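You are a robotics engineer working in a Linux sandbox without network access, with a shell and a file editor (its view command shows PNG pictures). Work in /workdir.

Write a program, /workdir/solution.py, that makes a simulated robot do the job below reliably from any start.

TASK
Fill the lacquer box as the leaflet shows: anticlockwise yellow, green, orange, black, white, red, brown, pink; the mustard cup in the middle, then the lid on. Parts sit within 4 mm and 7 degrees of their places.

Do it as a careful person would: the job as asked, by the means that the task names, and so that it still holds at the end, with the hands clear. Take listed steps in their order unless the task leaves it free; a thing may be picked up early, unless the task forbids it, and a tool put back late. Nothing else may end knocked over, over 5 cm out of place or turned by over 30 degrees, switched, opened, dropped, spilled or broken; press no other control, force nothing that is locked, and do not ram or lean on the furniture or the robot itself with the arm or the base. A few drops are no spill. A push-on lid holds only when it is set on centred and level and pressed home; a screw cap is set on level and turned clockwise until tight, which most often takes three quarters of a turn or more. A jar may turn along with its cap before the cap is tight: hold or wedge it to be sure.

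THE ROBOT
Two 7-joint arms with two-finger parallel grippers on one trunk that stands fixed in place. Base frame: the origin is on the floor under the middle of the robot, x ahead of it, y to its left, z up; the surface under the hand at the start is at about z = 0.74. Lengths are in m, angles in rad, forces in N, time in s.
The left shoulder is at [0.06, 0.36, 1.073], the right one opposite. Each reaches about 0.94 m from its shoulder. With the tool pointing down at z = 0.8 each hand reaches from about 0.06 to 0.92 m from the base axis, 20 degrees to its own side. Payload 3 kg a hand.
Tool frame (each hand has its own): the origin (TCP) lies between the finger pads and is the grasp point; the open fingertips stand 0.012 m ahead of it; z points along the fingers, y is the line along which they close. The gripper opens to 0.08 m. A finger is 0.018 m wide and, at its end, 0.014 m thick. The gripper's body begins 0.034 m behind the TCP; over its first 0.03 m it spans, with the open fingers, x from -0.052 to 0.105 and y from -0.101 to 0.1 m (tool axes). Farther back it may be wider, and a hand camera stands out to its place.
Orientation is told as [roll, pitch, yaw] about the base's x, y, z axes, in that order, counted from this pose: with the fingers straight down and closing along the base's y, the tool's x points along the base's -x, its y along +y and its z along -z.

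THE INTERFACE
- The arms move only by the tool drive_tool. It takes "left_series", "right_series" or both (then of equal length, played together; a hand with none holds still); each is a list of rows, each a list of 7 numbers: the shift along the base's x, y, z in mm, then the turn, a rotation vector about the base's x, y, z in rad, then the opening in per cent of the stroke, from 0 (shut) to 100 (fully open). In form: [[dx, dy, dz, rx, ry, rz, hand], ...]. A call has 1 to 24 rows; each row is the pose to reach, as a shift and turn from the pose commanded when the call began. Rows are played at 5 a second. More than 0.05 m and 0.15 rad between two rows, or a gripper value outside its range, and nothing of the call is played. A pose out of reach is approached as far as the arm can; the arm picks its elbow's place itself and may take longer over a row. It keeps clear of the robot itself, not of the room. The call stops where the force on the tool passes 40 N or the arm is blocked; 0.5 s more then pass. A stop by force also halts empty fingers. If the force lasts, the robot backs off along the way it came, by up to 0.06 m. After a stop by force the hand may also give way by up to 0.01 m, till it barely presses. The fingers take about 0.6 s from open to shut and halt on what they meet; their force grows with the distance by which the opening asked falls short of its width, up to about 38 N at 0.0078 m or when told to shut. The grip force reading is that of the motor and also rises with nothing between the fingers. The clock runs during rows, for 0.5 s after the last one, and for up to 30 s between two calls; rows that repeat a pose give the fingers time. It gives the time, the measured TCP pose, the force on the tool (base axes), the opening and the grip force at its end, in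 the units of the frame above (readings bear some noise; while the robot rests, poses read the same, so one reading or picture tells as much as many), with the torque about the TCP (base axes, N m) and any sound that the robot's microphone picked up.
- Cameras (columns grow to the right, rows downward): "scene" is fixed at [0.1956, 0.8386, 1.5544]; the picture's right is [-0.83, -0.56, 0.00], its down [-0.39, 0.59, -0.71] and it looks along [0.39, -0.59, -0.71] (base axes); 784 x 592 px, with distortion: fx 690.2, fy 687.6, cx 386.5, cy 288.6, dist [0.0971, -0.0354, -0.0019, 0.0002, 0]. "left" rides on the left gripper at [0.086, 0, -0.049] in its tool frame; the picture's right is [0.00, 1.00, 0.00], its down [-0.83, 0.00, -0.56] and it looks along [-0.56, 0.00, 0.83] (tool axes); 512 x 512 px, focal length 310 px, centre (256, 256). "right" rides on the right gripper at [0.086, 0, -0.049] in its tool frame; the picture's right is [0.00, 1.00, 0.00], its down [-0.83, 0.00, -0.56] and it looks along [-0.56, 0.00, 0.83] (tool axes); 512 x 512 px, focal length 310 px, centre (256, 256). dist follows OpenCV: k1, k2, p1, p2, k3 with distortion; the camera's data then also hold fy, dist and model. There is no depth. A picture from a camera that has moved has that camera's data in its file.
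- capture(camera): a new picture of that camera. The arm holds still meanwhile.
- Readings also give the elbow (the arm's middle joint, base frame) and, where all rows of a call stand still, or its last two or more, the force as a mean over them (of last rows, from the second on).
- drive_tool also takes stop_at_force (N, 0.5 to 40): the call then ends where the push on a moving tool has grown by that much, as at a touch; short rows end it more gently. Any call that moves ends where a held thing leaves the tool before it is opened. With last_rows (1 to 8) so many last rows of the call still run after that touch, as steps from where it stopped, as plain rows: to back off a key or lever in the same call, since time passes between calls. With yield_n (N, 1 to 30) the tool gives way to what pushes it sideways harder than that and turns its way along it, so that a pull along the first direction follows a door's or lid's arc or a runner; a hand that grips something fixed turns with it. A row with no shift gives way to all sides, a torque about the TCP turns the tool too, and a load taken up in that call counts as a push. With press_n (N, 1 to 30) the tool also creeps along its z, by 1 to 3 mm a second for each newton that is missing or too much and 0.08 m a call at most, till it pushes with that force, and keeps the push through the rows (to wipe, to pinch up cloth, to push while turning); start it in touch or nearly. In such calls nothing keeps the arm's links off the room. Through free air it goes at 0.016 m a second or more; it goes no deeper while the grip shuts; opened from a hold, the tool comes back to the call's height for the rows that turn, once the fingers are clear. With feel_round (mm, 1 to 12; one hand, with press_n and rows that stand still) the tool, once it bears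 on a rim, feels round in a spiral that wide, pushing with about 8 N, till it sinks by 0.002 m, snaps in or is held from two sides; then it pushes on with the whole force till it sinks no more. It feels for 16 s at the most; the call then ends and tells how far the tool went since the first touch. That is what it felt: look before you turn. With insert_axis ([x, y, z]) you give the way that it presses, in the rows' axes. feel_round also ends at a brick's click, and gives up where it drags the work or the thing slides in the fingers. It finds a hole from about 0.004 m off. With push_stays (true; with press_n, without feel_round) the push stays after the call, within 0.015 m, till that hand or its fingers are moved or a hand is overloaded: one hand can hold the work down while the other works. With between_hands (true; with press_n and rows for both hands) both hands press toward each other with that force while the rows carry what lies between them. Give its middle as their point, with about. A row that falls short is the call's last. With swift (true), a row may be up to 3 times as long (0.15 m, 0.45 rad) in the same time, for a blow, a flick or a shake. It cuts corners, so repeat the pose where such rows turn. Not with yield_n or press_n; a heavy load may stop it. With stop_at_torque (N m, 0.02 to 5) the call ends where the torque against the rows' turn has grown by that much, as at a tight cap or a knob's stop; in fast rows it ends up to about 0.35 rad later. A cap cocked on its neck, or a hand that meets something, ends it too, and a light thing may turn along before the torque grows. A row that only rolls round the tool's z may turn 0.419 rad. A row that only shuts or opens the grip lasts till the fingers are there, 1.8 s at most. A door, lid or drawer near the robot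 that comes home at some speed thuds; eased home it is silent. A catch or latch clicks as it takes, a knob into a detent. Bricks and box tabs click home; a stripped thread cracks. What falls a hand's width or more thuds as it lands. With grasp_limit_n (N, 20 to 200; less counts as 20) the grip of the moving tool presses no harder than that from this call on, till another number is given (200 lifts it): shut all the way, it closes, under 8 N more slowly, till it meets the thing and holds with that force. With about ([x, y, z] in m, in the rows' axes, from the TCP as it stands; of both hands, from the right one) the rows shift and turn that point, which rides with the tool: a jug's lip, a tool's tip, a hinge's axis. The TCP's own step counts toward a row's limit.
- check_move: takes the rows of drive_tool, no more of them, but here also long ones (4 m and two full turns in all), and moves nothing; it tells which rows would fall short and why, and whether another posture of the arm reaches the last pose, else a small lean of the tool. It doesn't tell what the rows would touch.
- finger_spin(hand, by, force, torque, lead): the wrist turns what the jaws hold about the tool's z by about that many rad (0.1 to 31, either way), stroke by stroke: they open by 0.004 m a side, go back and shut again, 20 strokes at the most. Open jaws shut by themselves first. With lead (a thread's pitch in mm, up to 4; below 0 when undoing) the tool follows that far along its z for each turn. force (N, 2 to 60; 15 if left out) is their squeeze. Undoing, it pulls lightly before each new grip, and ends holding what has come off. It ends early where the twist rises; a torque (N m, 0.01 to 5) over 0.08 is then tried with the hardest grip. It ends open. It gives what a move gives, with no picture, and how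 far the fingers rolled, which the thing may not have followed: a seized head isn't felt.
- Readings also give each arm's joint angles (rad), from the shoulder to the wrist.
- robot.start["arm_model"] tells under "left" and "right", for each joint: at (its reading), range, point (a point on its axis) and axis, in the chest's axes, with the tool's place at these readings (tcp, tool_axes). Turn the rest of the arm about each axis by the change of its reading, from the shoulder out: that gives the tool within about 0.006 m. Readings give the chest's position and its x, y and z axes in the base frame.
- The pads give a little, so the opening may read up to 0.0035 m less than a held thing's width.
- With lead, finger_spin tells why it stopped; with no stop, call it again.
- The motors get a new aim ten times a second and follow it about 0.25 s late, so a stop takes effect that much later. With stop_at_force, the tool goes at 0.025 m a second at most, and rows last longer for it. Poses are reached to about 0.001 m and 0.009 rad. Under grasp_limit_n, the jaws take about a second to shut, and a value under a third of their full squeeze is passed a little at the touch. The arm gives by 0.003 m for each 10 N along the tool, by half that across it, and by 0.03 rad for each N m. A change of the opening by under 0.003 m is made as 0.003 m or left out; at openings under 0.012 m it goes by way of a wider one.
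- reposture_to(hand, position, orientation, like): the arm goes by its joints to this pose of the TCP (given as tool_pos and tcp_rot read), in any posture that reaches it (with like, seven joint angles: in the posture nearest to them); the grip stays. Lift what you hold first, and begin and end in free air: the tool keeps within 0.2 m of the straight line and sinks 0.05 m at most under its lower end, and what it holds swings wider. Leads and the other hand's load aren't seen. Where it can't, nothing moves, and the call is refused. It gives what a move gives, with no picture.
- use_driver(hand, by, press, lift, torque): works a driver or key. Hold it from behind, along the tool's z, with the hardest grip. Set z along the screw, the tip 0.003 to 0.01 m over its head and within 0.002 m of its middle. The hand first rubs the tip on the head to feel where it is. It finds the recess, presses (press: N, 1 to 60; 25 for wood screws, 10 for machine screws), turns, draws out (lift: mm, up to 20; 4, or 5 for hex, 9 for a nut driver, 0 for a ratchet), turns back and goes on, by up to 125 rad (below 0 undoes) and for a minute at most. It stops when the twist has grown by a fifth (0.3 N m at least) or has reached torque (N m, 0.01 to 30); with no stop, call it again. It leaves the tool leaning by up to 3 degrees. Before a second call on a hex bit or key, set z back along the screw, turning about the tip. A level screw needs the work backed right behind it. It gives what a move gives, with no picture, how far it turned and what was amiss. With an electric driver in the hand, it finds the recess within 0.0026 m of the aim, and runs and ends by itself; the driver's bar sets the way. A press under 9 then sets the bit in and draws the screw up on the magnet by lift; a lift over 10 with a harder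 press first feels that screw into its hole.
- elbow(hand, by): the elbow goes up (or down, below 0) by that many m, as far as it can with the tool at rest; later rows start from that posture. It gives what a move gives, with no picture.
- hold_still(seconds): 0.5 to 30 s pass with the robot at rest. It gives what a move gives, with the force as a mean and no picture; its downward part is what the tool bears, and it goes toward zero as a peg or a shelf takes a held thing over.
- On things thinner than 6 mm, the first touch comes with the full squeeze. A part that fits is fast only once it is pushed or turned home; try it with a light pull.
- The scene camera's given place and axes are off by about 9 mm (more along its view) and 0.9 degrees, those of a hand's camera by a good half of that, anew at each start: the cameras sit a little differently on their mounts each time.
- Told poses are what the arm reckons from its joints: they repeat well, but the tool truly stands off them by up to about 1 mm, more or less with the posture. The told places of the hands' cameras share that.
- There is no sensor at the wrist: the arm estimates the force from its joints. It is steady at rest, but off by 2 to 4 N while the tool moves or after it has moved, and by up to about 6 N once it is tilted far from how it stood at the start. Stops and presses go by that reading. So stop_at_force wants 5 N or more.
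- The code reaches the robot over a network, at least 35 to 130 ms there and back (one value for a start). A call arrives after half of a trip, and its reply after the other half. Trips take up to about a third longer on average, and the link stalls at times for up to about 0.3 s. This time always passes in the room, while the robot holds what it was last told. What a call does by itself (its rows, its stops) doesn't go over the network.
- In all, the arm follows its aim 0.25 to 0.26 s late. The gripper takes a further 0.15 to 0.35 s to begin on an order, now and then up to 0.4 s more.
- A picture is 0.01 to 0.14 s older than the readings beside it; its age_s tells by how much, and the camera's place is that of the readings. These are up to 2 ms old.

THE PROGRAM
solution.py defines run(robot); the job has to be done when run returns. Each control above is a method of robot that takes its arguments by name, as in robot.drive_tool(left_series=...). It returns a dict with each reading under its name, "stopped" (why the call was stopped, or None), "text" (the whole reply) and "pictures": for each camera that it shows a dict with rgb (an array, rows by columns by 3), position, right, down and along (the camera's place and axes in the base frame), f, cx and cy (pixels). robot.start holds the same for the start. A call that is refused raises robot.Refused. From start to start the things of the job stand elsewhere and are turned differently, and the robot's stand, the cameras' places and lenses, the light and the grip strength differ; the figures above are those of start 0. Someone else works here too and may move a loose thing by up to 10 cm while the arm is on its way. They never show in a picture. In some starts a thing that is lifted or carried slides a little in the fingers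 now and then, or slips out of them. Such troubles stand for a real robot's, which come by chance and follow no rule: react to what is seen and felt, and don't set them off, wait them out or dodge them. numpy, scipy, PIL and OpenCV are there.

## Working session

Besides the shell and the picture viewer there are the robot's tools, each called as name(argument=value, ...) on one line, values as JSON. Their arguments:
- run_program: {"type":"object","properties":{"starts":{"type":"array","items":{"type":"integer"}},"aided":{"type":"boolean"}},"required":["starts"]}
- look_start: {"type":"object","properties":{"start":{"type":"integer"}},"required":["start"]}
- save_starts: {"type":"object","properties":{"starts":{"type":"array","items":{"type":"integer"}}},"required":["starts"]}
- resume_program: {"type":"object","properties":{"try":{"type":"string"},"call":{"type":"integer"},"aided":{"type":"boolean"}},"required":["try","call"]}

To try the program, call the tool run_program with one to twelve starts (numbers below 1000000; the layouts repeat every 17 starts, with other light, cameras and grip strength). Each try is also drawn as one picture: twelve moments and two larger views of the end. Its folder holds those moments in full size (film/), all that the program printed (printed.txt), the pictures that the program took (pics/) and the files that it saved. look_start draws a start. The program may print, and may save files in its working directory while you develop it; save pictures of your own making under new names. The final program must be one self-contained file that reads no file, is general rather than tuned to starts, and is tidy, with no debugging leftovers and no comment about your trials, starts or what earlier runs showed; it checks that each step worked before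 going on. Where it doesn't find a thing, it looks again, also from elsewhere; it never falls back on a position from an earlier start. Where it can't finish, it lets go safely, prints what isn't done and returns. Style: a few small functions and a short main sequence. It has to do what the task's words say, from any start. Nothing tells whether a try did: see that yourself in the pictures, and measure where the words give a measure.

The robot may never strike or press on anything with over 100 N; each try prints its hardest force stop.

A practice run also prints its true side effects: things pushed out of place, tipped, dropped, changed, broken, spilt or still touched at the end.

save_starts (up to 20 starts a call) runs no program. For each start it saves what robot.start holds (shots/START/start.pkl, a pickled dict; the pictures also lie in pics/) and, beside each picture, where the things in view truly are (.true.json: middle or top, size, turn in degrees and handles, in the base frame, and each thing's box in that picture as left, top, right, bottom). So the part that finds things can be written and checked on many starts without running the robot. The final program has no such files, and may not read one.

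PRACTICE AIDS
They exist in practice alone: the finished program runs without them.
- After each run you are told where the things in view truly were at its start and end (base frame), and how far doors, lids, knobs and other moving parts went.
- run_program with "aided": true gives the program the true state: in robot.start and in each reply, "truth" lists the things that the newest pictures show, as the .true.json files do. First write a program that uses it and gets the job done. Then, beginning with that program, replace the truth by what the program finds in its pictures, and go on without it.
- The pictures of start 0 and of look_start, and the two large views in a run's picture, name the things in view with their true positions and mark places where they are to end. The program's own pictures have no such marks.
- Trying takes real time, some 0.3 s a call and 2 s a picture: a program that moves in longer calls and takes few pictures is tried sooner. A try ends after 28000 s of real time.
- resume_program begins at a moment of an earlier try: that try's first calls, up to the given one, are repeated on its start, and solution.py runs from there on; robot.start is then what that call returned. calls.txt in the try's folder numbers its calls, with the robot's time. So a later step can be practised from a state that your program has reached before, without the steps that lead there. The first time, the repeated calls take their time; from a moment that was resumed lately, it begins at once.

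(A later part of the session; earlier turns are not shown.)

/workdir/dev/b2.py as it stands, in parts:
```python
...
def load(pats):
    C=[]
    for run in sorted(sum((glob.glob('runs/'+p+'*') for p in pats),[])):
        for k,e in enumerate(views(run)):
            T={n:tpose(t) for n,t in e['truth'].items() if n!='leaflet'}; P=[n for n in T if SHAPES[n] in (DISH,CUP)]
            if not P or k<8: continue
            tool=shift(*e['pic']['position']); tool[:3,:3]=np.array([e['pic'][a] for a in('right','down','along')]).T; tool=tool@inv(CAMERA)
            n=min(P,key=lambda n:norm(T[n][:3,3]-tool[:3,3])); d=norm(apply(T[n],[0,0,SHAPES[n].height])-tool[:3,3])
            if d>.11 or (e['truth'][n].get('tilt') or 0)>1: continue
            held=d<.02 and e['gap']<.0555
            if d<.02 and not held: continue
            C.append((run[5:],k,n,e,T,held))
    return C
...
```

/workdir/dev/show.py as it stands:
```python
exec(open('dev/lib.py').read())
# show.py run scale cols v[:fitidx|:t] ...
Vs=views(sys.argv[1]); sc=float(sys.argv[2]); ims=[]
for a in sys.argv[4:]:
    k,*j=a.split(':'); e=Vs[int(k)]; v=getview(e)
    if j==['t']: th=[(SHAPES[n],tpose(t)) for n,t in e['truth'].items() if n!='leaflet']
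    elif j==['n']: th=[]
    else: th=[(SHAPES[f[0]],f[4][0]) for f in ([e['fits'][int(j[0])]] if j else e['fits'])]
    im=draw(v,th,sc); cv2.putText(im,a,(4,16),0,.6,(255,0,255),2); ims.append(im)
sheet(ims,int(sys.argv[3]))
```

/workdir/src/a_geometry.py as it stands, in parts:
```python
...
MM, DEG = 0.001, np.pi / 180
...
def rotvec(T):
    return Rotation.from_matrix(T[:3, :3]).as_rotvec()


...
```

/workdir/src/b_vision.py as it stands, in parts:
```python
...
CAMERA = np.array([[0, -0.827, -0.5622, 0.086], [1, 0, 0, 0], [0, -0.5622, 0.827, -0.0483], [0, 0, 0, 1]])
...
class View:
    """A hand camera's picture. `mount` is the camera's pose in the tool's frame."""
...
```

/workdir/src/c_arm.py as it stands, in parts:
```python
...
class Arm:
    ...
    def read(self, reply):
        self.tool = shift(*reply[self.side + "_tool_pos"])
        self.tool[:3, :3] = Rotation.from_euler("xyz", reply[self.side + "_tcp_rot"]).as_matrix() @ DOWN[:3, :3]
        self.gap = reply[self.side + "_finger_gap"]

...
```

```bash
cd /workdir && sed -i "s/glob.glob('runs\/'+p+'\*')/glob.glob('runs\/'+p+('' if 'start' in p else '*'))/" dev/stats.py dev/b2.py && head -5 runs/008_start13/log.txt | cut -c1-170; cat > /tmp/m.py <<'EOF'
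exec(open('dev/lib.py').read())
for d in sorted(glob.glob('shots/*/start.pkl'),key=lambda d:int(d.split('/')[1])):
    st=pickle.load(open(d,'rb'))
    class R: start=st
    o=[]
    for s in ('left','right'):
        a=Arm(R,s); p=st['pictures'][s]; v=View(p,CAMERA,.08); D=inv(a.tool)@v.tool
        o+=[(D[:3,3]*1e3).round(1),(rotvec(D)/DEG).round(2),round(p['f'],1)]
    print(d.split('/')[1],*o)
EOF
python3 /tmp/m.py; python3 dev/show.py runs/008_start1 1 3 50:n 52:n 53:n
```

```text
[7 12s] mount_from_fingers [-2.5  3.3  7.6] [-0.43  0.1  -0.32] 0.91
[13 20s] mount_from_fingers [  2.6   4.8 -13. ] [ 0.04 -0.06 -0.08] 0.88
[15 24s]  v4 discover 0 left: []
[15 24s]       found box (654.8,226.5,744.9 y-0.0 t0.2) err(-0.2,1.5,-4.1 y-0.0 t0)
[19 34s] mount_from_box [  2.6   4.8 -13. ] [ 0.06 -0.03 -0.12] 0.95 (655.1,226.1,745.1 y0.0 t0.0) err(0.1,1.1,-3.9 y0.0 t0)
0 [-0.4  0.7 -0.1] [ 0.13  0.05 -0.11] 309.8 [ 0.3  0.2 -0. ] [ 0.08  0.05 -0.12] 309.8
1 [-0.  -0.4 -0.3] [-0.01 -0.03 -0.06] 309.8 [-0.5  0.5 -0.2] [ 0.03  0.01 -0.11] 309.8
2 [0.3 0.5 0.1] [ 0.09 -0.06  0.05] 309.8 [ 0.4 -0.6 -0.1] [0.02 0.05 0.06] 309.8
3 [-0.8 -0.6 -0. ] [-0.04 -0.1  -0.08] 309.8 [-0.1  0.5 -0. ] [-0.15 -0.13  0.01] 309.8
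4 [ 0.8 -0.2  0.3] [ 0.08  0.03 -0.08] 309.8 [-0.4 -0.1 -0. ] [ 0.05  0.07 -0.06] 309.8
5 [-0.1 -1.   0.1] [-0.02 -0.07 -0.06] 309.8 [-0.5  0.5 -0.1] [-0.02 -0.06 -0.05] 309.8
6 [-0.4  0.   0.1] [ 0.01  0.01 -0.02] 309.8 [ 0.1  0.3 -0.2] [-0.03 -0.05  0.  ] 309.8
7 [0.2 0.8 0.1] [-0.01 -0.06  0.04] 309.8 [ 0.3 -0.4 -0.1] [-0.03 -0.03  0.05] 309.8
8 [-0.  -1.1 -0.1] [ 0.02 -0.01  0.09] 309.8 [-0.3  0.  -0.3] [ 0.01 -0.07  0.08] 309.8
9 [0.2 0.7 0.1] [-0.01 -0.01 -0.01] 309.8 [ 0.2 -0.3 -0. ] [-0.07  0.05 -0.06] 309.8
10 [ 0.6 -0.2  0. ] [0.13 0.03 0.06] 309.8 [-0.1 -0.5 -0. ] [ 0.09 -0.03  0.02] 309.8
11 [ 0.9 -0.  -0.1] [ 0.02 -0.04  0.01] 309.8 [-0.4 -0.  -0.5] [-0.03 -0.05  0.05] 309.8
12 [0.2 0.8 0.1] [0.06 0.07 0.08] 309.8 [ 0.3 -0.3  0.2] [-0.01  0.05  0.03] 309.8
13 [-1.8  0.8  2.6] [ 0.18  0.03 -0.01] 309.8 [ 0.1 -0.3  0.1] [ 0.1   0.03 -0.07] 309.8
14 [-0.2 -0.6 -0.2] [ 0.08 -0.02 -0.11] 309.8 [-0.2  0.3  0.1] [ 0.13  0.03 -0.07] 309.8
15 [0.8 0.2 0.1] [-0.02 -0.03 -0.07] 309.8 [-0.4 -0.3  0.2] [ 0.03 -0.06 -0.02] 309.8
16 [ 0.7 -0.4 -0.4] [ 0.05 -0.08 -0.01] 309.8 [-0.2 -0.4 -0.2] [ 0.1  -0.05 -0.06] 309.8
```

View /workdir/pics/a.png

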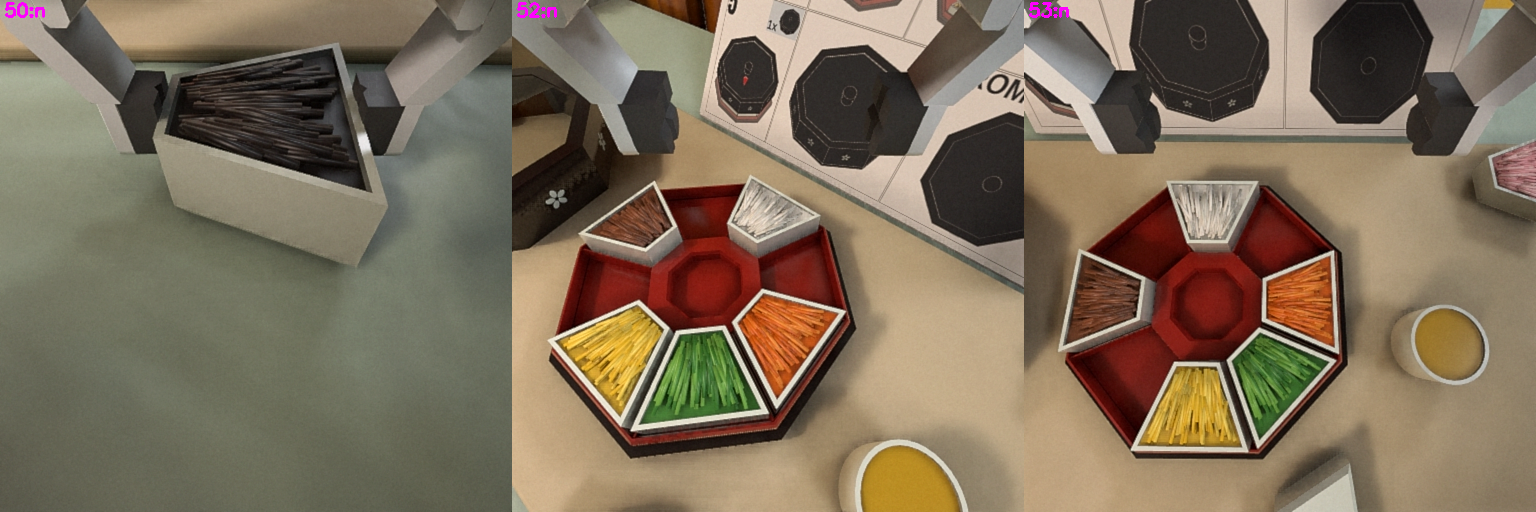

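```bash
cd /workdir && ls . src dev runs | head -120 && cat src/a_geometry.py src/c_arm.py
```

```text
.:
dev
layouts.txt
pics
runs
shots
solution.py
src
start0

dev:
b2.py
b_vision_old.py
base.py
bench.py
build.sh
collect.py
cover.py
fitbox.py
geo.py
joint.npy
joint.py
lib.py
logmont.py
mont.py
parts.py
reach.py
rec.pkl
show.py
stats.py
sub.py
t1.py
t1b.py
t2.py
t3.py
t4.py
t5.py
t6.py
t7.py
tail.py
tri.py

runs:
002_start4
003_start0
004_start0
004_start12
004_start7
005_start20
005_start21
005_start22
005_start23
005_start28
005_start31
005_start36
005_start47
006_start0
007_start0
007_start2
007_start4
007_start8
008_start1
008_start10
008_start11
008_start13
008_start3
008_start5
008_start6
008_start9

src:
a_geometry.py
b_vision.py
c_arm.py
d_scene.py
e_job.py
"""Fill the lacquer box as its leaflet shows, and put the lid on.

Things are found by fitting their edges in the pictures of the hand cameras. The left
arm sets every part in; what it cannot take squarely is first moved to a free spot.
Lengths are in metres, angles in radians, poses are 4 x 4 matrices.
"""
from collections import namedtuple
from functools import lru_cache
from itertools import product

import cv2
import numpy as np
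from numpy.linalg import inv, norm
from scipy.spatial.transform import Rotation

MM, DEG = 0.001, np.pi / 180
TABLE, BOARD = 0.740, 0.749


# ---------------------------------------------------------------- geometry

def shift(x=0.0, y=0.0, z=0.0):
    T = np.eye(4)
    T[:3, 3] = x, y, z
    return T


def turn(x=0.0, y=0.0, z=0.0):
    T = np.eye(4)
    T[:3, :3] = Rotation.from_rotvec([x, y, z]).as_matrix()
    return T


def apply(T, points):
    return np.asarray(points) @ T[:3, :3].T + T[:3, 3]


def rotvec(T):
    return Rotation.from_matrix(T[:3, :3]).as_rotvec()


def tilt(T):
    return np.arccos(min(T[2, 2], 1.0))


def heading(T):
    return np.arctan2(T[1, 0] - T[0, 1], T[0, 0] + T[1, 1])


def wrap(angle, period=2 * np.pi):
    return (angle + period / 2) % period - period / 2


def apart(A, B):
    return norm(A[:2, 3] - B[:2, 3])


class Shape:
    """An upright prism, given by its sides' directions and distances, alike every `period` (degrees, mm).

    Its edges are rings (inset, height, sign). Sign 1 means paler inside the ring, -1 darker, 0 either.
    `rims` always show; of `outer` the outermost shows, of `inner` the innermost. `marks` are searched for.
    """

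    def __init__(self, angles, distances, period, marks, outer, rims=(), inner=()):
        angles = np.array(angles) * DEG
        self.normals = np.c_[np.cos(angles), np.sin(angles), 0 * angles]
        self.distances = np.broadcast_to(distances, angles.shape) * MM
        self.marks, self.outer, self.rims, self.inner = (
            np.reshape(rings, (-1, 3)) * [MM, MM, 1] for rings in (marks, outer, rims, inner))
        self.height, self.period = self.outer[:, 1].max(), period * DEG
        self.planes = np.r_[np.c_[self.normals, -self.distances], [[0, 0, 1, -self.height], [0, 0, -1, 0]]]

    def ring(self, inset, height):
        """The sides of a ring, as pairs of corners running anticlockwise."""
        n, d = self.normals[:, :2], self.distances - inset
        corners = np.linalg.solve(np.stack([np.roll(n, 1, 0), n], 1), np.c_[np.roll(d, 1), d][..., None])
        corners = np.c_[corners[..., 0], np.full(len(n), height)]
        return np.stack([corners, np.roll(corners, -1, 0)], 1)

    def edges(self, eye):
        """The segments that show from `eye`, with their signs."""
        segments, signs = [], []
        for rings, way in [(self.outer, 1), (self.inner, -1)] + [(rim[None], 1) for rim in self.rims]:
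            if len(rings):
                out = (self.distances - self.normals @ eye)[:, None] - rings[:, 0]
                chosen = (way * out / (eye[2] - rings[:, 1])).argmax(1)
                segments.append(np.array([self.ring(*ring[:2]) for ring in rings])[chosen, np.arange(len(chosen))])
                signs.append(rings[chosen, 2])
        if len(self.outer) > 1 and VERT:
            facing = self.normals @ eye > self.distances
            segments.append(np.stack([self.ring(*ring[:2])[facing != np.roll(facing, 1), 0] for ring in self.outer[:2]], 1))
            signs.append(np.zeros(len(segments[-1])))
        return np.concatenate(segments), np.concatenate(signs)

    def distance(self, points):
        return (points @ self.planes[:, :3].T + self.planes[:, 3]).max(-1)

    def hides(self, eye, points, margin=1.5 * MM):
        """Which of the points lie behind or in the prism, seen from `eye`."""
        start = self.planes[:, :3] @ eye + self.planes[:, 3] - margin
        rate = (points - eye) @ self.planes[:, :3].T + 1e-12
        enter = np.where(rate < 0, -start / rate, 0).max(1)
        leave = np.where(rate > 0, -start / rate, 1).min(1)
        return np.maximum(enter, 0) < np.minimum(leave, 1)


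OCTAGON = np.arange(8) * 45
DISH = Shape([-90, 22.5, 90, 157.5], [27.6, 25.2, 27.6, 25.2], 360, marks=[(0, 30, 1), (2.9, 30, -1)],
             outer=[(0, 4.2, 0), (0, 30, 1)], rims=[(0, 30, 1), (2.9, 30, -1)])
CUP = Shape(np.arange(24) * 15, 26.9, 1, marks=[(0, 46, 1), (3, 46, -1)],
            outer=[(0, 4.2, 0), (0, 46, 1)], rims=[(0, 46, 1), (3, 46, -1)])
BOX = Shape(OCTAGON, 112, 45, marks=[(0, 11, -1)], rims=[(68.8, 21.7, 0), (82.7, 21.7, 0)],
            outer=[(0, 4.1, -1), (0, 11.15, -1), (4.2, 18.3, -1), (8.4, 23.3, -1)])
LID = Shape(OCTAGON, 112, 45, marks=[(0, 54, -1)], rims=[(0, 54, 0), (16, 54, 0)],
            outer=[(0, 0, 0), (0, 54, 0)], inner=[(5.3, 0, 0), (16, 54, 0)])
LEAFLET = Shape([0, 90, 180, 270], [153, 210, 153, 210], 360, marks=[(0, 60, 0)], outer=[(0, 60, 0)])

ANTICLOCKWISE = ["yellow", "green", "orange", "black", "white", "red", "brown", "pink"]
STEPS = ANTICLOCKWISE[0::2] + ANTICLOCKWISE[1::2] + ["cup", "lid"]  # the leaflet's order
SHAPES = {"box": BOX, "leaflet": LEAFLET, "lid": LID, "cup": CUP, **dict.fromkeys(ANTICLOCKWISE, DISH)}
FOODS = {  # square roots of red, green and blue, as shares of the white rim's
    "yellow": (0.96, 0.85, 0.51), "green": (0.58, 0.74, 0.51), "orange": (0.92, 0.64, 0.42),
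    "black": (0.48, 0.45, 0.45), "white": (0.94, 0.92, 0.92), "red": (0.84, 0.45, 0.43),
    "brown": (0.67, 0.53, 0.46), "pink": (0.96, 0.81, 0.83)}


def seat(name, box):
    """Where a part belongs. The box's x axis points away from the robot, and yellow faces the robot."""
    floor = box @ shift(z=(12 if name == "lid" else 10) * MM)
    if name not in ANTICLOCKWISE:
        return floor
    return floor @ turn(z=(45 * ANTICLOCKWISE.index(name) - 90) * DEG) @ shift(y=-72.6 * MM)


# ---------------------------------------------------------------- arms

DOWN = np.diag([-1.0, 1, -1, 1])
OPEN = 0.08


class Trouble(Exception):
    """The job cannot go on."""


def hand_at(x, y, z, yaw=0.0, pitch=0.0):
    return shift(x, y, z) @ turn(z=yaw) @ turn(y=pitch) @ DOWN


@lru_cache
def hand_points(opening):
    """Points on the fingers, the gripper's body, its camera and the wrist, in the tool's frame."""
    fingers = [(x, y, z) for x in (-9.5, 0, 9.5) for y, z in
               ((0, 11), (14.3, 11), (0, 0), (15, -5), (20, -13), (25, -20), (32, -32))]
    body = [(x, y, z) for z in (-34, -70) for x in range(-52, 109, 16) for y in np.linspace(-101, 101, 13)
            if abs(x + 4) < 40 or abs(y) < 40]
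    wrist = [(60 * np.cos(a), 60 * np.sin(a), z) for z in (-110, -160, -210) for a in OCTAGON * DEG]
    return np.r_[both_fingers(np.array(fingers) * MM, opening), np.array(body + wrist) * MM]


class Arm:
    def __init__(self, robot, side):
        self.robot, self.side, self.sign = robot, side, 1 if side == "left" else -1
        self.shoulder = np.array([0.06, 0.36 * self.sign, 1.073])
        self.rest = hand_at(0.42, 0.45 * self.sign, 1.0)
        self.mount, self.opening = CAMERA, OPEN
        self.read(robot.start)

    def read(self, reply):
        self.tool = shift(*reply[self.side + "_tool_pos"])
        self.tool[:3, :3] = Rotation.from_euler("xyz", reply[self.side + "_tcp_rot"]).as_matrix() @ DOWN[:3, :3]
        self.gap = reply[self.side + "_finger_gap"]

    def mid_yaw(self, tool):
        """The hand's yaw at which its last joint is in the middle of its range."""
        x, y, _ = tool[:3, 3] - self.shoulder
        return np.arctan2(y, x) - self.sign * np.pi / 4

    def coordinates(self, tool):
        """A pose as its position, its lean about x and y, and the yaw that the wrist can get to."""
        level = tool @ DOWN
        axis = np.array([-level[1, 2], level[0, 2]])
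        lean = axis * tilt(level) / max(norm(axis), 1e-9)
        return np.r_[tool[:3, 3], lean, self.mid_yaw(tool) + wrap(heading(level) - self.mid_yaw(tool))]

    def reaches(self, tool):
        back = self.shoulder - tool[:3, 3] + 0.207 * tool[:3, 2]
        up = back @ tool[:3, 2]
        stretch = np.hypot(up, norm(back - up * tool[:3, 2]) - 0.088)
        return 0.25 < stretch < 0.712 and abs(wrap(heading(tool @ DOWN) - self.mid_yaw(tool))) < 2.6

    def path(self, waypoints, stride=0.04):
        poses = [self.tool]
        for waypoint in waypoints:
            a, b = self.coordinates(poses[-1]), self.coordinates(waypoint)
            count = int(max(norm((b - a)[:3]) / stride, norm((b - a)[3:]) / 0.13)) + 1
            poses += [shift(*c[:3]) @ turn(*c[3:5]) @ turn(z=c[5]) @ DOWN for c in np.linspace(a, b, count + 1)[1:]]
        return poses

    def drive(self, rows, **options):
        rows = [[*map(float, row), self.opening / OPEN * 100] for row in rows]
        reply = self.robot.drive_tool(**{self.side + "_series": rows}, **options)
        self.read(reply)
        return not reply["stopped"]

    def move(self, *waypoints, stride=0.04, **options):
        """Go through the waypoints. Tells whether the hand got to the last one unhindered."""
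        poses = self.path(waypoints, stride)
        for k in range(0, len(poses) - 1, 23):
            rows = [np.r_[(pose - poses[k])[:3, 3] / MM, rotvec(pose @ inv(poses[k]))] for pose in poses[k + 1:k + 24]]
            if not self.drive(rows + rows[-1:], **options):
                return False
        off = inv(self.tool) @ waypoints[-1]
        return norm(off[:3, 3]) < 4 * MM and norm(rotvec(off)) < 3 * DEG

    def feel(self, *waypoints, force=8):
        """Move slowly, stopping at a touch."""
        return self.move(*waypoints, stride=3 * MM, stop_at_force=force)

    def jaws(self, opening):
        self.opening = opening
        self.drive(np.zeros((4, 6)))

    def view(self):
        view = View(self.robot.capture(camera=self.side)["pictures"][self.side], self.mount, self.gap)
        self.tool = view.tool
        return view

    def calibrate(self):
        """Find how the camera sits on the hand, from its view of the fingers. Gives those views."""
        for x, y in (0.42, 0.22), (0.45, 0.38), (0.5, 0.05):
            self.move(hand_at(x, y * self.sign, 0.97, pitch=0.45))
            views = []
            for opening in 0.028, OPEN:
                self.jaws(opening)
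                views.append(self.view())
            self.mount, agree = mount_from_fingers(views)
            if agree > 0.5:
                return views
        raise Trouble(f"the {self.side} camera does not show the fingers clearly")


Grip = namedtuple("Grip", "cost tool opening held")


def grips(shape):
    """Ways to take a shape, plainest first: the tool's pose on it, and its pose in the shut hand."""
    if shape is DISH:
        height, openings = 30, [(72, 0), (63, 0.5), (80, 0.3)]
        yaws = [(side, off, abs(off) / 10) for side in (0, 180) for off in (0, -10, 10, -20, 20)]
        yaws += [(90, 0, 6), (270, 0, 6)]
        offsets, leans = [0, -6, 6, -12, 12], range(-42, 43, 6)
    elif shape is CUP:
        height, openings, offsets, leans = 46, [(72, 0), (63, 0.5)], [0], range(-36, 37, 6)
        yaws = [(side, 0, 0) for side in range(0, 360, 15)]
    else:
        height, openings, offsets, leans = 70, [(60, 0)], [0], [0]
        yaws = [(side, 0, 0) for side in range(0, 360, 45)]
    found = []
    for (side, off, cost), x, lean in product(yaws, offsets, leans):
        square = turn(z=side * DEG) @ shift(x * MM, 0, height * MM) @ turn(y=lean * DEG) @ DOWN
        tool, held = turn(z=off * DEG) @ square, inv(square)
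        found += [Grip(cost + extra + (x / 7) ** 2 + abs(lean) / 8, tool, opening * MM, held) for opening, extra in openings]
    return sorted(found, key=lambda grip: grip.cost)


GRIPS = {shape: grips(shape) for shape in (DISH, CUP, LID)}
```

```bash
cd /workdir && cat src/b_vision.py
```

```text
# ---------------------------------------------------------------- pictures

CAMERA = np.array([[0, -0.827, -0.5622, 0.086], [1, 0, 0, 0], [0, -0.5622, 0.827, -0.0483], [0, 0, 0, 1]])
FINGER_EDGES = MM * np.array([
    [(9.0, 1, 10.1), (9.0, 14.1, 10.1)], [(9.0, 9.2, 10.1), (8.2, 9.7, -5.3)],
    [(9.0, 14.1, 10.1), (8.2, 14.8, -5.3)], [(8.2, 8.05, -5.3), (-8.2, 8.05, -5.3)],
    [(-8.2, 0, -5.3), (-8.2, 8.05, -5.3)], [(9.4, 15.2, -5.3), (10.1, 24.3, -20)],
    [(-9.4, 8.0, -5.3), (-10.1, 16.45, -20)]])
HAND_HULLS = MM * np.array([[(x, y, z) for x in (-half, half) for y, z in corners] for half, corners in (
    (10, [(-1, 11), (15, 11), (16, -6), (-1, -6)]),
    (11, [(6, -5), (16, -5), (37, -38), (14, -38)]),
    (32, [(-41, -33), (60, -33), (60, -45), (-41, -45)]))])


Fit = namedtuple("Fit", "pose agree shown score")


def along(segments, spacing):
    """Points spread over segments, with the index of the segment that each lies on."""
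    counts = np.ceil(norm(segments[:, 1] - segments[:, 0], axis=1) / spacing).astype(int)
    index = np.repeat(np.arange(len(segments)), counts)
    t = np.concatenate([END + (1 - 2 * END) * (np.arange(n) + 0.5) / n for n in counts])[:, None]
    return segments[index, 0] * (1 - t) + segments[index, 1] * t, index


def both_fingers(points, gap):
    points = points + [0, gap / 2, 0]
    return np.concatenate([points, points * [1, -1, 1]])


def sample(image, pixels):
    rows = pixels.reshape(len(pixels), -1, 2).astype(np.float32)
    values = cv2.remap(image, rows, None, cv2.INTER_CUBIC, borderMode=cv2.BORDER_REPLICATE)
    return values.reshape(pixels.shape[:-1] + image.shape[2:])


class View:
    """A hand camera's picture. `mount` is the camera's pose in the tool's frame."""

    def __init__(self, picture, mount, gap):
        told = shift(*picture["position"])
        axes = np.array([picture["right"], picture["down"], picture["along"]]).T
        told[:3, :3] = Rotation.from_matrix(axes).as_matrix()
        self.tool, self.gap = told @ inv(CAMERA), gap
        self.camera = self.tool @ mount
        self.lens = np.array([[picture["f"], 0, picture["cx"] - 0.5],
                              [0, picture["f"], picture["cy"] - 0.5], [0, 0, 1]])
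        self.image = np.sqrt(picture["rgb"].astype(np.float32) / 255)
        self.pale = cv2.GaussianBlur(self.image.min(-1), (0, 0), 0.7)
        rough = norm([cv2.Sobel(self.image, -1, *axis, scale=1 / 8) for axis in ((1, 0), (0, 1))], axis=(0, 3))
        self.clutter = A0 + K0 * cv2.erode(cv2.blur(rough, (B0, B0)), np.ones((E0, E0)))
        self.free = np.pad(np.ones(np.array(self.pale.shape) - 8, np.uint8), 4)
        for hull in both_fingers(HAND_HULLS, gap):
            cv2.fillConvexPoly(self.free, cv2.convexHull(self.pixels(self.tool, hull).astype(np.int32)), 0)

    def project(self, points):
        rays = points @ self.lens.T
        return rays[..., :2] / np.maximum(rays[..., 2:], MM)

    def pixels(self, pose, points):
        return self.project(apply(inv(self.camera) @ pose, points))

    def shows(self, pose, points, others=()):
        """Which points are in the picture, and hidden neither by the hand nor by `others`."""
        u, v = np.clip(self.pixels(pose, points), 0, np.array(self.free.shape[::-1]) - 1).astype(int).T
        shown = self.free[v, u] > 0
        for shape, other in others:
            shown &= ~shape.hides((inv(other) @ self.camera)[:3, 3], apply(inv(other) @ pose, points))
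        return shown


class Outline:
    """A model's edges in one view. `place(step)` is the model's pose in the camera's frame."""

    def __init__(self, view, place, points, segments, signs):
        self.view, self.place, self.points, self.segments, self.signs = view, place, points, segments, signs

    def pixels(self, step):
        return self.view.project(apply(self.place(step), self.points))

    def normals(self, step):
        ends = self.view.project(apply(self.place(step), self.segments))
        run = ends[:, 1] - ends[:, 0]
        return run[:, ::-1] * [-1, 1] / (norm(run, axis=1, keepdims=True) + 1e-9)

    def slopes(self, step):
        """How far each point moves across its edge, in pixels, with each part of the step."""
        moved = np.array([self.pixels(step + 1e-6 * unit) for unit in np.eye(len(step))]) - self.pixels(step)
        return (moved * self.normals(step)).sum(-1).T / 1e-6

    def strengths(self, step, reach):
        """How clear an edge of the expected kind is at each half pixel across each point."""
        pixels, across = self.pixels(step)[:, None], self.normals(step)[:, None]
        line = pixels + across * np.arange(-reach - 0.5, reach + 0.6, 0.5)[:, None]
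        profile = np.mean([sample(self.view.image, line + k * across[..., ::-1] * [-1, 1]) for k in SIDE], 0)
        pale, signs = profile.min(-1), self.signs[:, None]
        either = norm(profile[:, 2:] - profile[:, :-2], axis=-1) / 1.7
        strength = np.where(signs == 0, either, np.maximum(signs * (pale[:, :-2] - pale[:, 2:]), LAM * either))
        return strength, np.tanh(np.maximum(strength - EDGE / 2, 0) / sample(self.view.clutter, line[:, 1:-1]))

    def match(self, step, reach):
        """For each point, the offset of an edge within `reach` pixels (else nan), and how clear that is."""
        (strength, clear), offsets = self.strengths(step, reach + 0.5), np.arange(-reach, reach + 0.1, 0.5)
        a, b, c = strength[:, :-2], strength[:, 1:-1], strength[:, 2:]
        peaks = ((b >= a) & (b > c) & (b > EDGE)) * b * np.exp(-(offsets / reach) ** 2)
        exact = offsets + 0.25 * (a - c) / np.minimum(a - 2 * b + c, -1e-9)
        best = np.arange(len(peaks)), peaks.argmax(1)
        return np.where(peaks.any(1), exact[best], np.nan), clear[:, 1:-1][best]

    def likeliest(self, start, play):
        """The best of some thousand steps, bred from a scatter round `start` over a few ever finer rounds."""
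        slopes, random = self.slopes(start), np.random.default_rng(0)
        reach = int(np.clip(2.5 * norm(slopes * play, axis=1).max(), 5, WID))
        support = self.strengths(start, reach)[1].astype(np.float32)
        support -= BG * cv2.blur(support, (BW, 1))
        rows, steps = np.arange(len(support)) * support.shape[1], np.zeros((1, 6))
        for scatter, blur, count in ROUNDS:
            spread = np.linalg.cholesky(inv(slopes.T @ slopes / len(slopes) / scatter ** 2 + np.diag(play ** -2.0)))
            steps = np.r_[steps, np.resize(steps, (count, 6)) + random.normal(size=(count, 6)) @ spread.T]
            table = cv2.GaussianBlur(cv2.dilate(support, np.ones((1, 2 * blur + 1))), (0, 1), blur / 2 + 0.5)
            columns = np.clip(steps.astype(np.float32) @ (2 * slopes.T).astype(np.float32) + 2 * reach + 0.5, 0, 4 * reach).astype(int)
            score = table.take(rows + columns).mean(1) - PRI * (((start + steps) / play) ** 2).sum(1)
            steps = steps[np.argsort(-score)[:count // KEEP]]
        return start + steps[0]

A0=0.012;K0=6;B0=4;E0=7;VERT=1;END=0.05;DIV=8;EDGE=0.012;LAM=0.3;SIDE=(-3,-1,1,3);TRUST=4;WID=36;SC=1.5;BG=1.0;BW=21;PRI=0.004;KEEP=20;PASSES=2;ROUNDS=[(99,5,12000),(2.5,3,6000),(1.5,2,4000),(1,1,2000),(0.5,0,1000)];MARG=0.01

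def outline(view, shape, pose, place, others=()):
    """The visible edges of a shape at about `pose`, and the share of all its edges that they are."""
    segments, signs = shape.edges((inv(pose) @ view.camera)[:3, 3])
    points, index = along(segments, shape.distances.max() / DIV)
    shown = view.shows(pose, points, others)
    return Outline(view, place, points[shown], segments[index[shown]], signs[index[shown]]), shown.mean()


def align(outlines, play, reaches=(3, 2, 2), start=0.0):
    """The step, within about `play`, that lays the outlines on their pictures; the share that agrees; a score."""
    step, prior = start + np.zeros(len(play)), 1 / np.square(play)
    for reach in reaches:
        offsets, weights = np.concatenate([edges.match(step, reach) for edges in outlines], 1)
        found, change = np.isfinite(offsets), 0 * step
        offsets, weights = offsets[found], weights[found]
        slopes = np.concatenate([edges.slopes(step) for edges in outlines])[found]
        for scale in np.geomspace(SC * reach, max(reach / 4, 0.8), 6):
            weighed = TRUST * min(1, (3 / reach) ** 2) * slopes.T * weights / (1 + ((slopes @ change - offsets) / scale) ** 2) ** 2
            change = np.linalg.solve(weighed @ slopes + np.diag(prior), weighed @ offsets - prior * step)
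        step = step + change
    agreeing = np.abs(slopes @ change - offsets) < 1
    return step, agreeing.sum() / len(found), weights[agreeing].sum() / len(found)


def nudge(step):
    return shift(*step[:3]) @ turn(*step[3:6])


def fit(view, shape, guess, play, others=(), pivot=None):
    """Refine a pose by about `play`, along and round the axes of `pivot` (by default, of the shape's top)."""
    pivot = guess @ shift(z=shape.height) if pivot is None else pivot
    seen, rest = inv(view.camera) @ pivot, inv(pivot) @ guess

    def place(step):
        return seen @ nudge(step) @ rest

    best, best_step = Fit(guess, 0.0, 0.0, -1.0), np.zeros(6)
    for wide in False, True, True, False:
        edges, shown = outline(view, shape, view.camera @ place(best_step), place, others)
        if len(edges.points) < 12:
            break
        step, agree, score = align([edges], play, start=edges.likeliest(best_step, play) if wide else best_step)
        score -= PRI * ((step / play) ** 2).sum()
        if score > best.score + (MARG if wide else -0.05):
            best, best_step = Fit(view.camera @ place(step), agree, shown, score), step
    return best


def fingers(view, mount):
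    segments = both_fingers(FINGER_EDGES, view.gap)
    points, index = along(segments, 3 * MM)
    return Outline(view, lambda step: inv(mount @ nudge(step)), points, segments[index], 0 * index)


def mount_from_fingers(views):
    """The camera's true pose in the tool's frame, from views of the fingers at two openings."""
    side, depth = np.arange(-14, 14.1, 0.8) * MM, np.arange(-27, 27.1, 1.5) * MM
    grid, contrast = np.array(list(product(side, side, depth))), 0
    for view in views:
        edges = fingers(view, CAMERA)
        across = 1.5 * edges.normals(np.zeros(6))[::2]
        for_grid = [view.project(apply(inv(CAMERA), edges.points[::2]) - part[:, None]) for part in np.array_split(grid, 4)]
        jump = np.concatenate([sample(view.image, p + across) - sample(view.image, p - across) for p in for_grid])
        contrast += np.minimum(norm(jump, axis=-1), 0.2).mean(1)
    rough = CAMERA @ shift(*grid[contrast.argmax()])
    step, agree, _ = align([fingers(view, rough) for view in views], [5 * MM] * 3 + [0.2 * DEG] * 3, (6, 4, 3, 2, 2))
    return rough @ nudge(step), agree


def mount_from_box(finger_views, box_views, mount, box):
    """Refine the camera's pose and the box's together, so that views from several sides agree."""
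    def place(view):
        return lambda step: inv(view.tool @ mount @ nudge(step)) @ box @ nudge(step[6:])

    outlines = [fingers(view, mount) for view in finger_views]
    outlines += [outline(view, BOX, box, place(view))[0] for view in box_views]
    play = [3 * MM] * 3 + [0.5 * DEG] * 3 + [5 * MM, 5 * MM, 0.5 * MM, 0.02 * DEG, 0.02 * DEG, 2 * DEG]
    step, agree, _ = align(outlines, play, (8, 6, 4, 3, 2, 2))
    return mount @ nudge(step), box @ nudge(step[6:]), agree


def vote(view, shape, frame, cell, cells):
    """For each cell of a square round `frame`, how well the shape's top rings fit when centred there."""
    rings = [(shape.ring(inset, height)[..., :2] / cell, sign) for inset, height, sign in shape.marks]
    border = int(np.abs(rings[0][0]).max()) + 2
    half = cells // 2 + border
    plane = frame @ shift(-half * cell, -half * cell, shape.marks[0, 1]) @ np.diag([cell, cell, 1, 1])
    to_picture = view.lens @ (inv(view.camera) @ plane)[:3, [0, 1, 3]]
    flat, free = (cv2.warpPerspective(image, to_picture, (2 * half, 2 * half), flags=cv2.WARP_INVERSE_MAP | cv2.INTER_LINEAR)
                  for image in (view.pale, view.free))
    gx, gy = cv2.Scharr(flat, -1, 1, 0, scale=1 / 32), cv2.Scharr(flat, -1, 0, 1, scale=1 / 32)
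    weight = cv2.erode(free, None) / (cv2.magnitude(gx, gy) + 0.006)
    gx, gy, total = gx * weight, gy * weight, 0
    for sides, sign in rings:
        for a, b in sides:
            nx, ny = (b - a)[::-1] * [-1, 1] / norm(b - a)
            agree = cv2.addWeighted(gx, nx, gy, ny, 0)
            agree = agree * agree * (np.maximum(int(sign) * agree, 0) if sign else np.abs(agree))
            spots = (np.linspace(a, b, min(int(norm(b - a) / 3), 12) + 3)[1:-1] + border).round().astype(int)
            total += cv2.dilate(sum(agree[j:j + cells, i:i + cells] for i, j in spots), None) / len(spots)
    return cv2.blur(total, (3, 3)) / (len(rings) * len(shape.normals))


def search(view, shape, frames, span, count, cell=2 * MM):
    """The likeliest poses of a shape, among the given frames slid by up to `span` within their planes."""
    cells, peaks, best = 2 * int(span / cell), [], []
    for frame in frames:
        score = vote(view, shape, frame, cell, cells)
        for j, i in np.argwhere((score == cv2.dilate(score, np.ones((15, 15)))) & (score > 0.2)):
            peaks.append((score[j, i], frame @ shift((i - cells // 2) * cell, (j - cells // 2) * cell)))
    for score, pose in sorted(peaks, key=lambda peak: -peak[0])[:500]:
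        if len(best) < count and all(apart(pose, other) > 0.02 for _, other in best):
            best.append((score, pose))
    return best


def food(view, shape, pose, others=()):
    """The colour of the food within a white rim; None if the rim is not white, or too little shows."""
    shades = []
    for insets in ([1.4 * MM], np.arange(8, 21, 3) * MM):
        points = np.concatenate([along(shape.ring(inset, shape.height), 3 * MM)[0] for inset in insets])
        points = points[view.shows(pose, points, others)]
        if len(points) < 10:
            return None
        shades.append(np.median(sample(view.image, view.pixels(pose, points)), 0))
    rim, inside = shades
    if rim.min() < max(0.8 * rim.max(), 0.45):
        return None
    misfit = np.log(np.array(list(FOODS.values())) * rim / np.maximum(inside, 0.01))
    misfit = norm(misfit - 0.6 * misfit.mean(1, keepdims=True), axis=1)
    return list(FOODS)[misfit.argmin()] if misfit.min() < 0.25 else None
```

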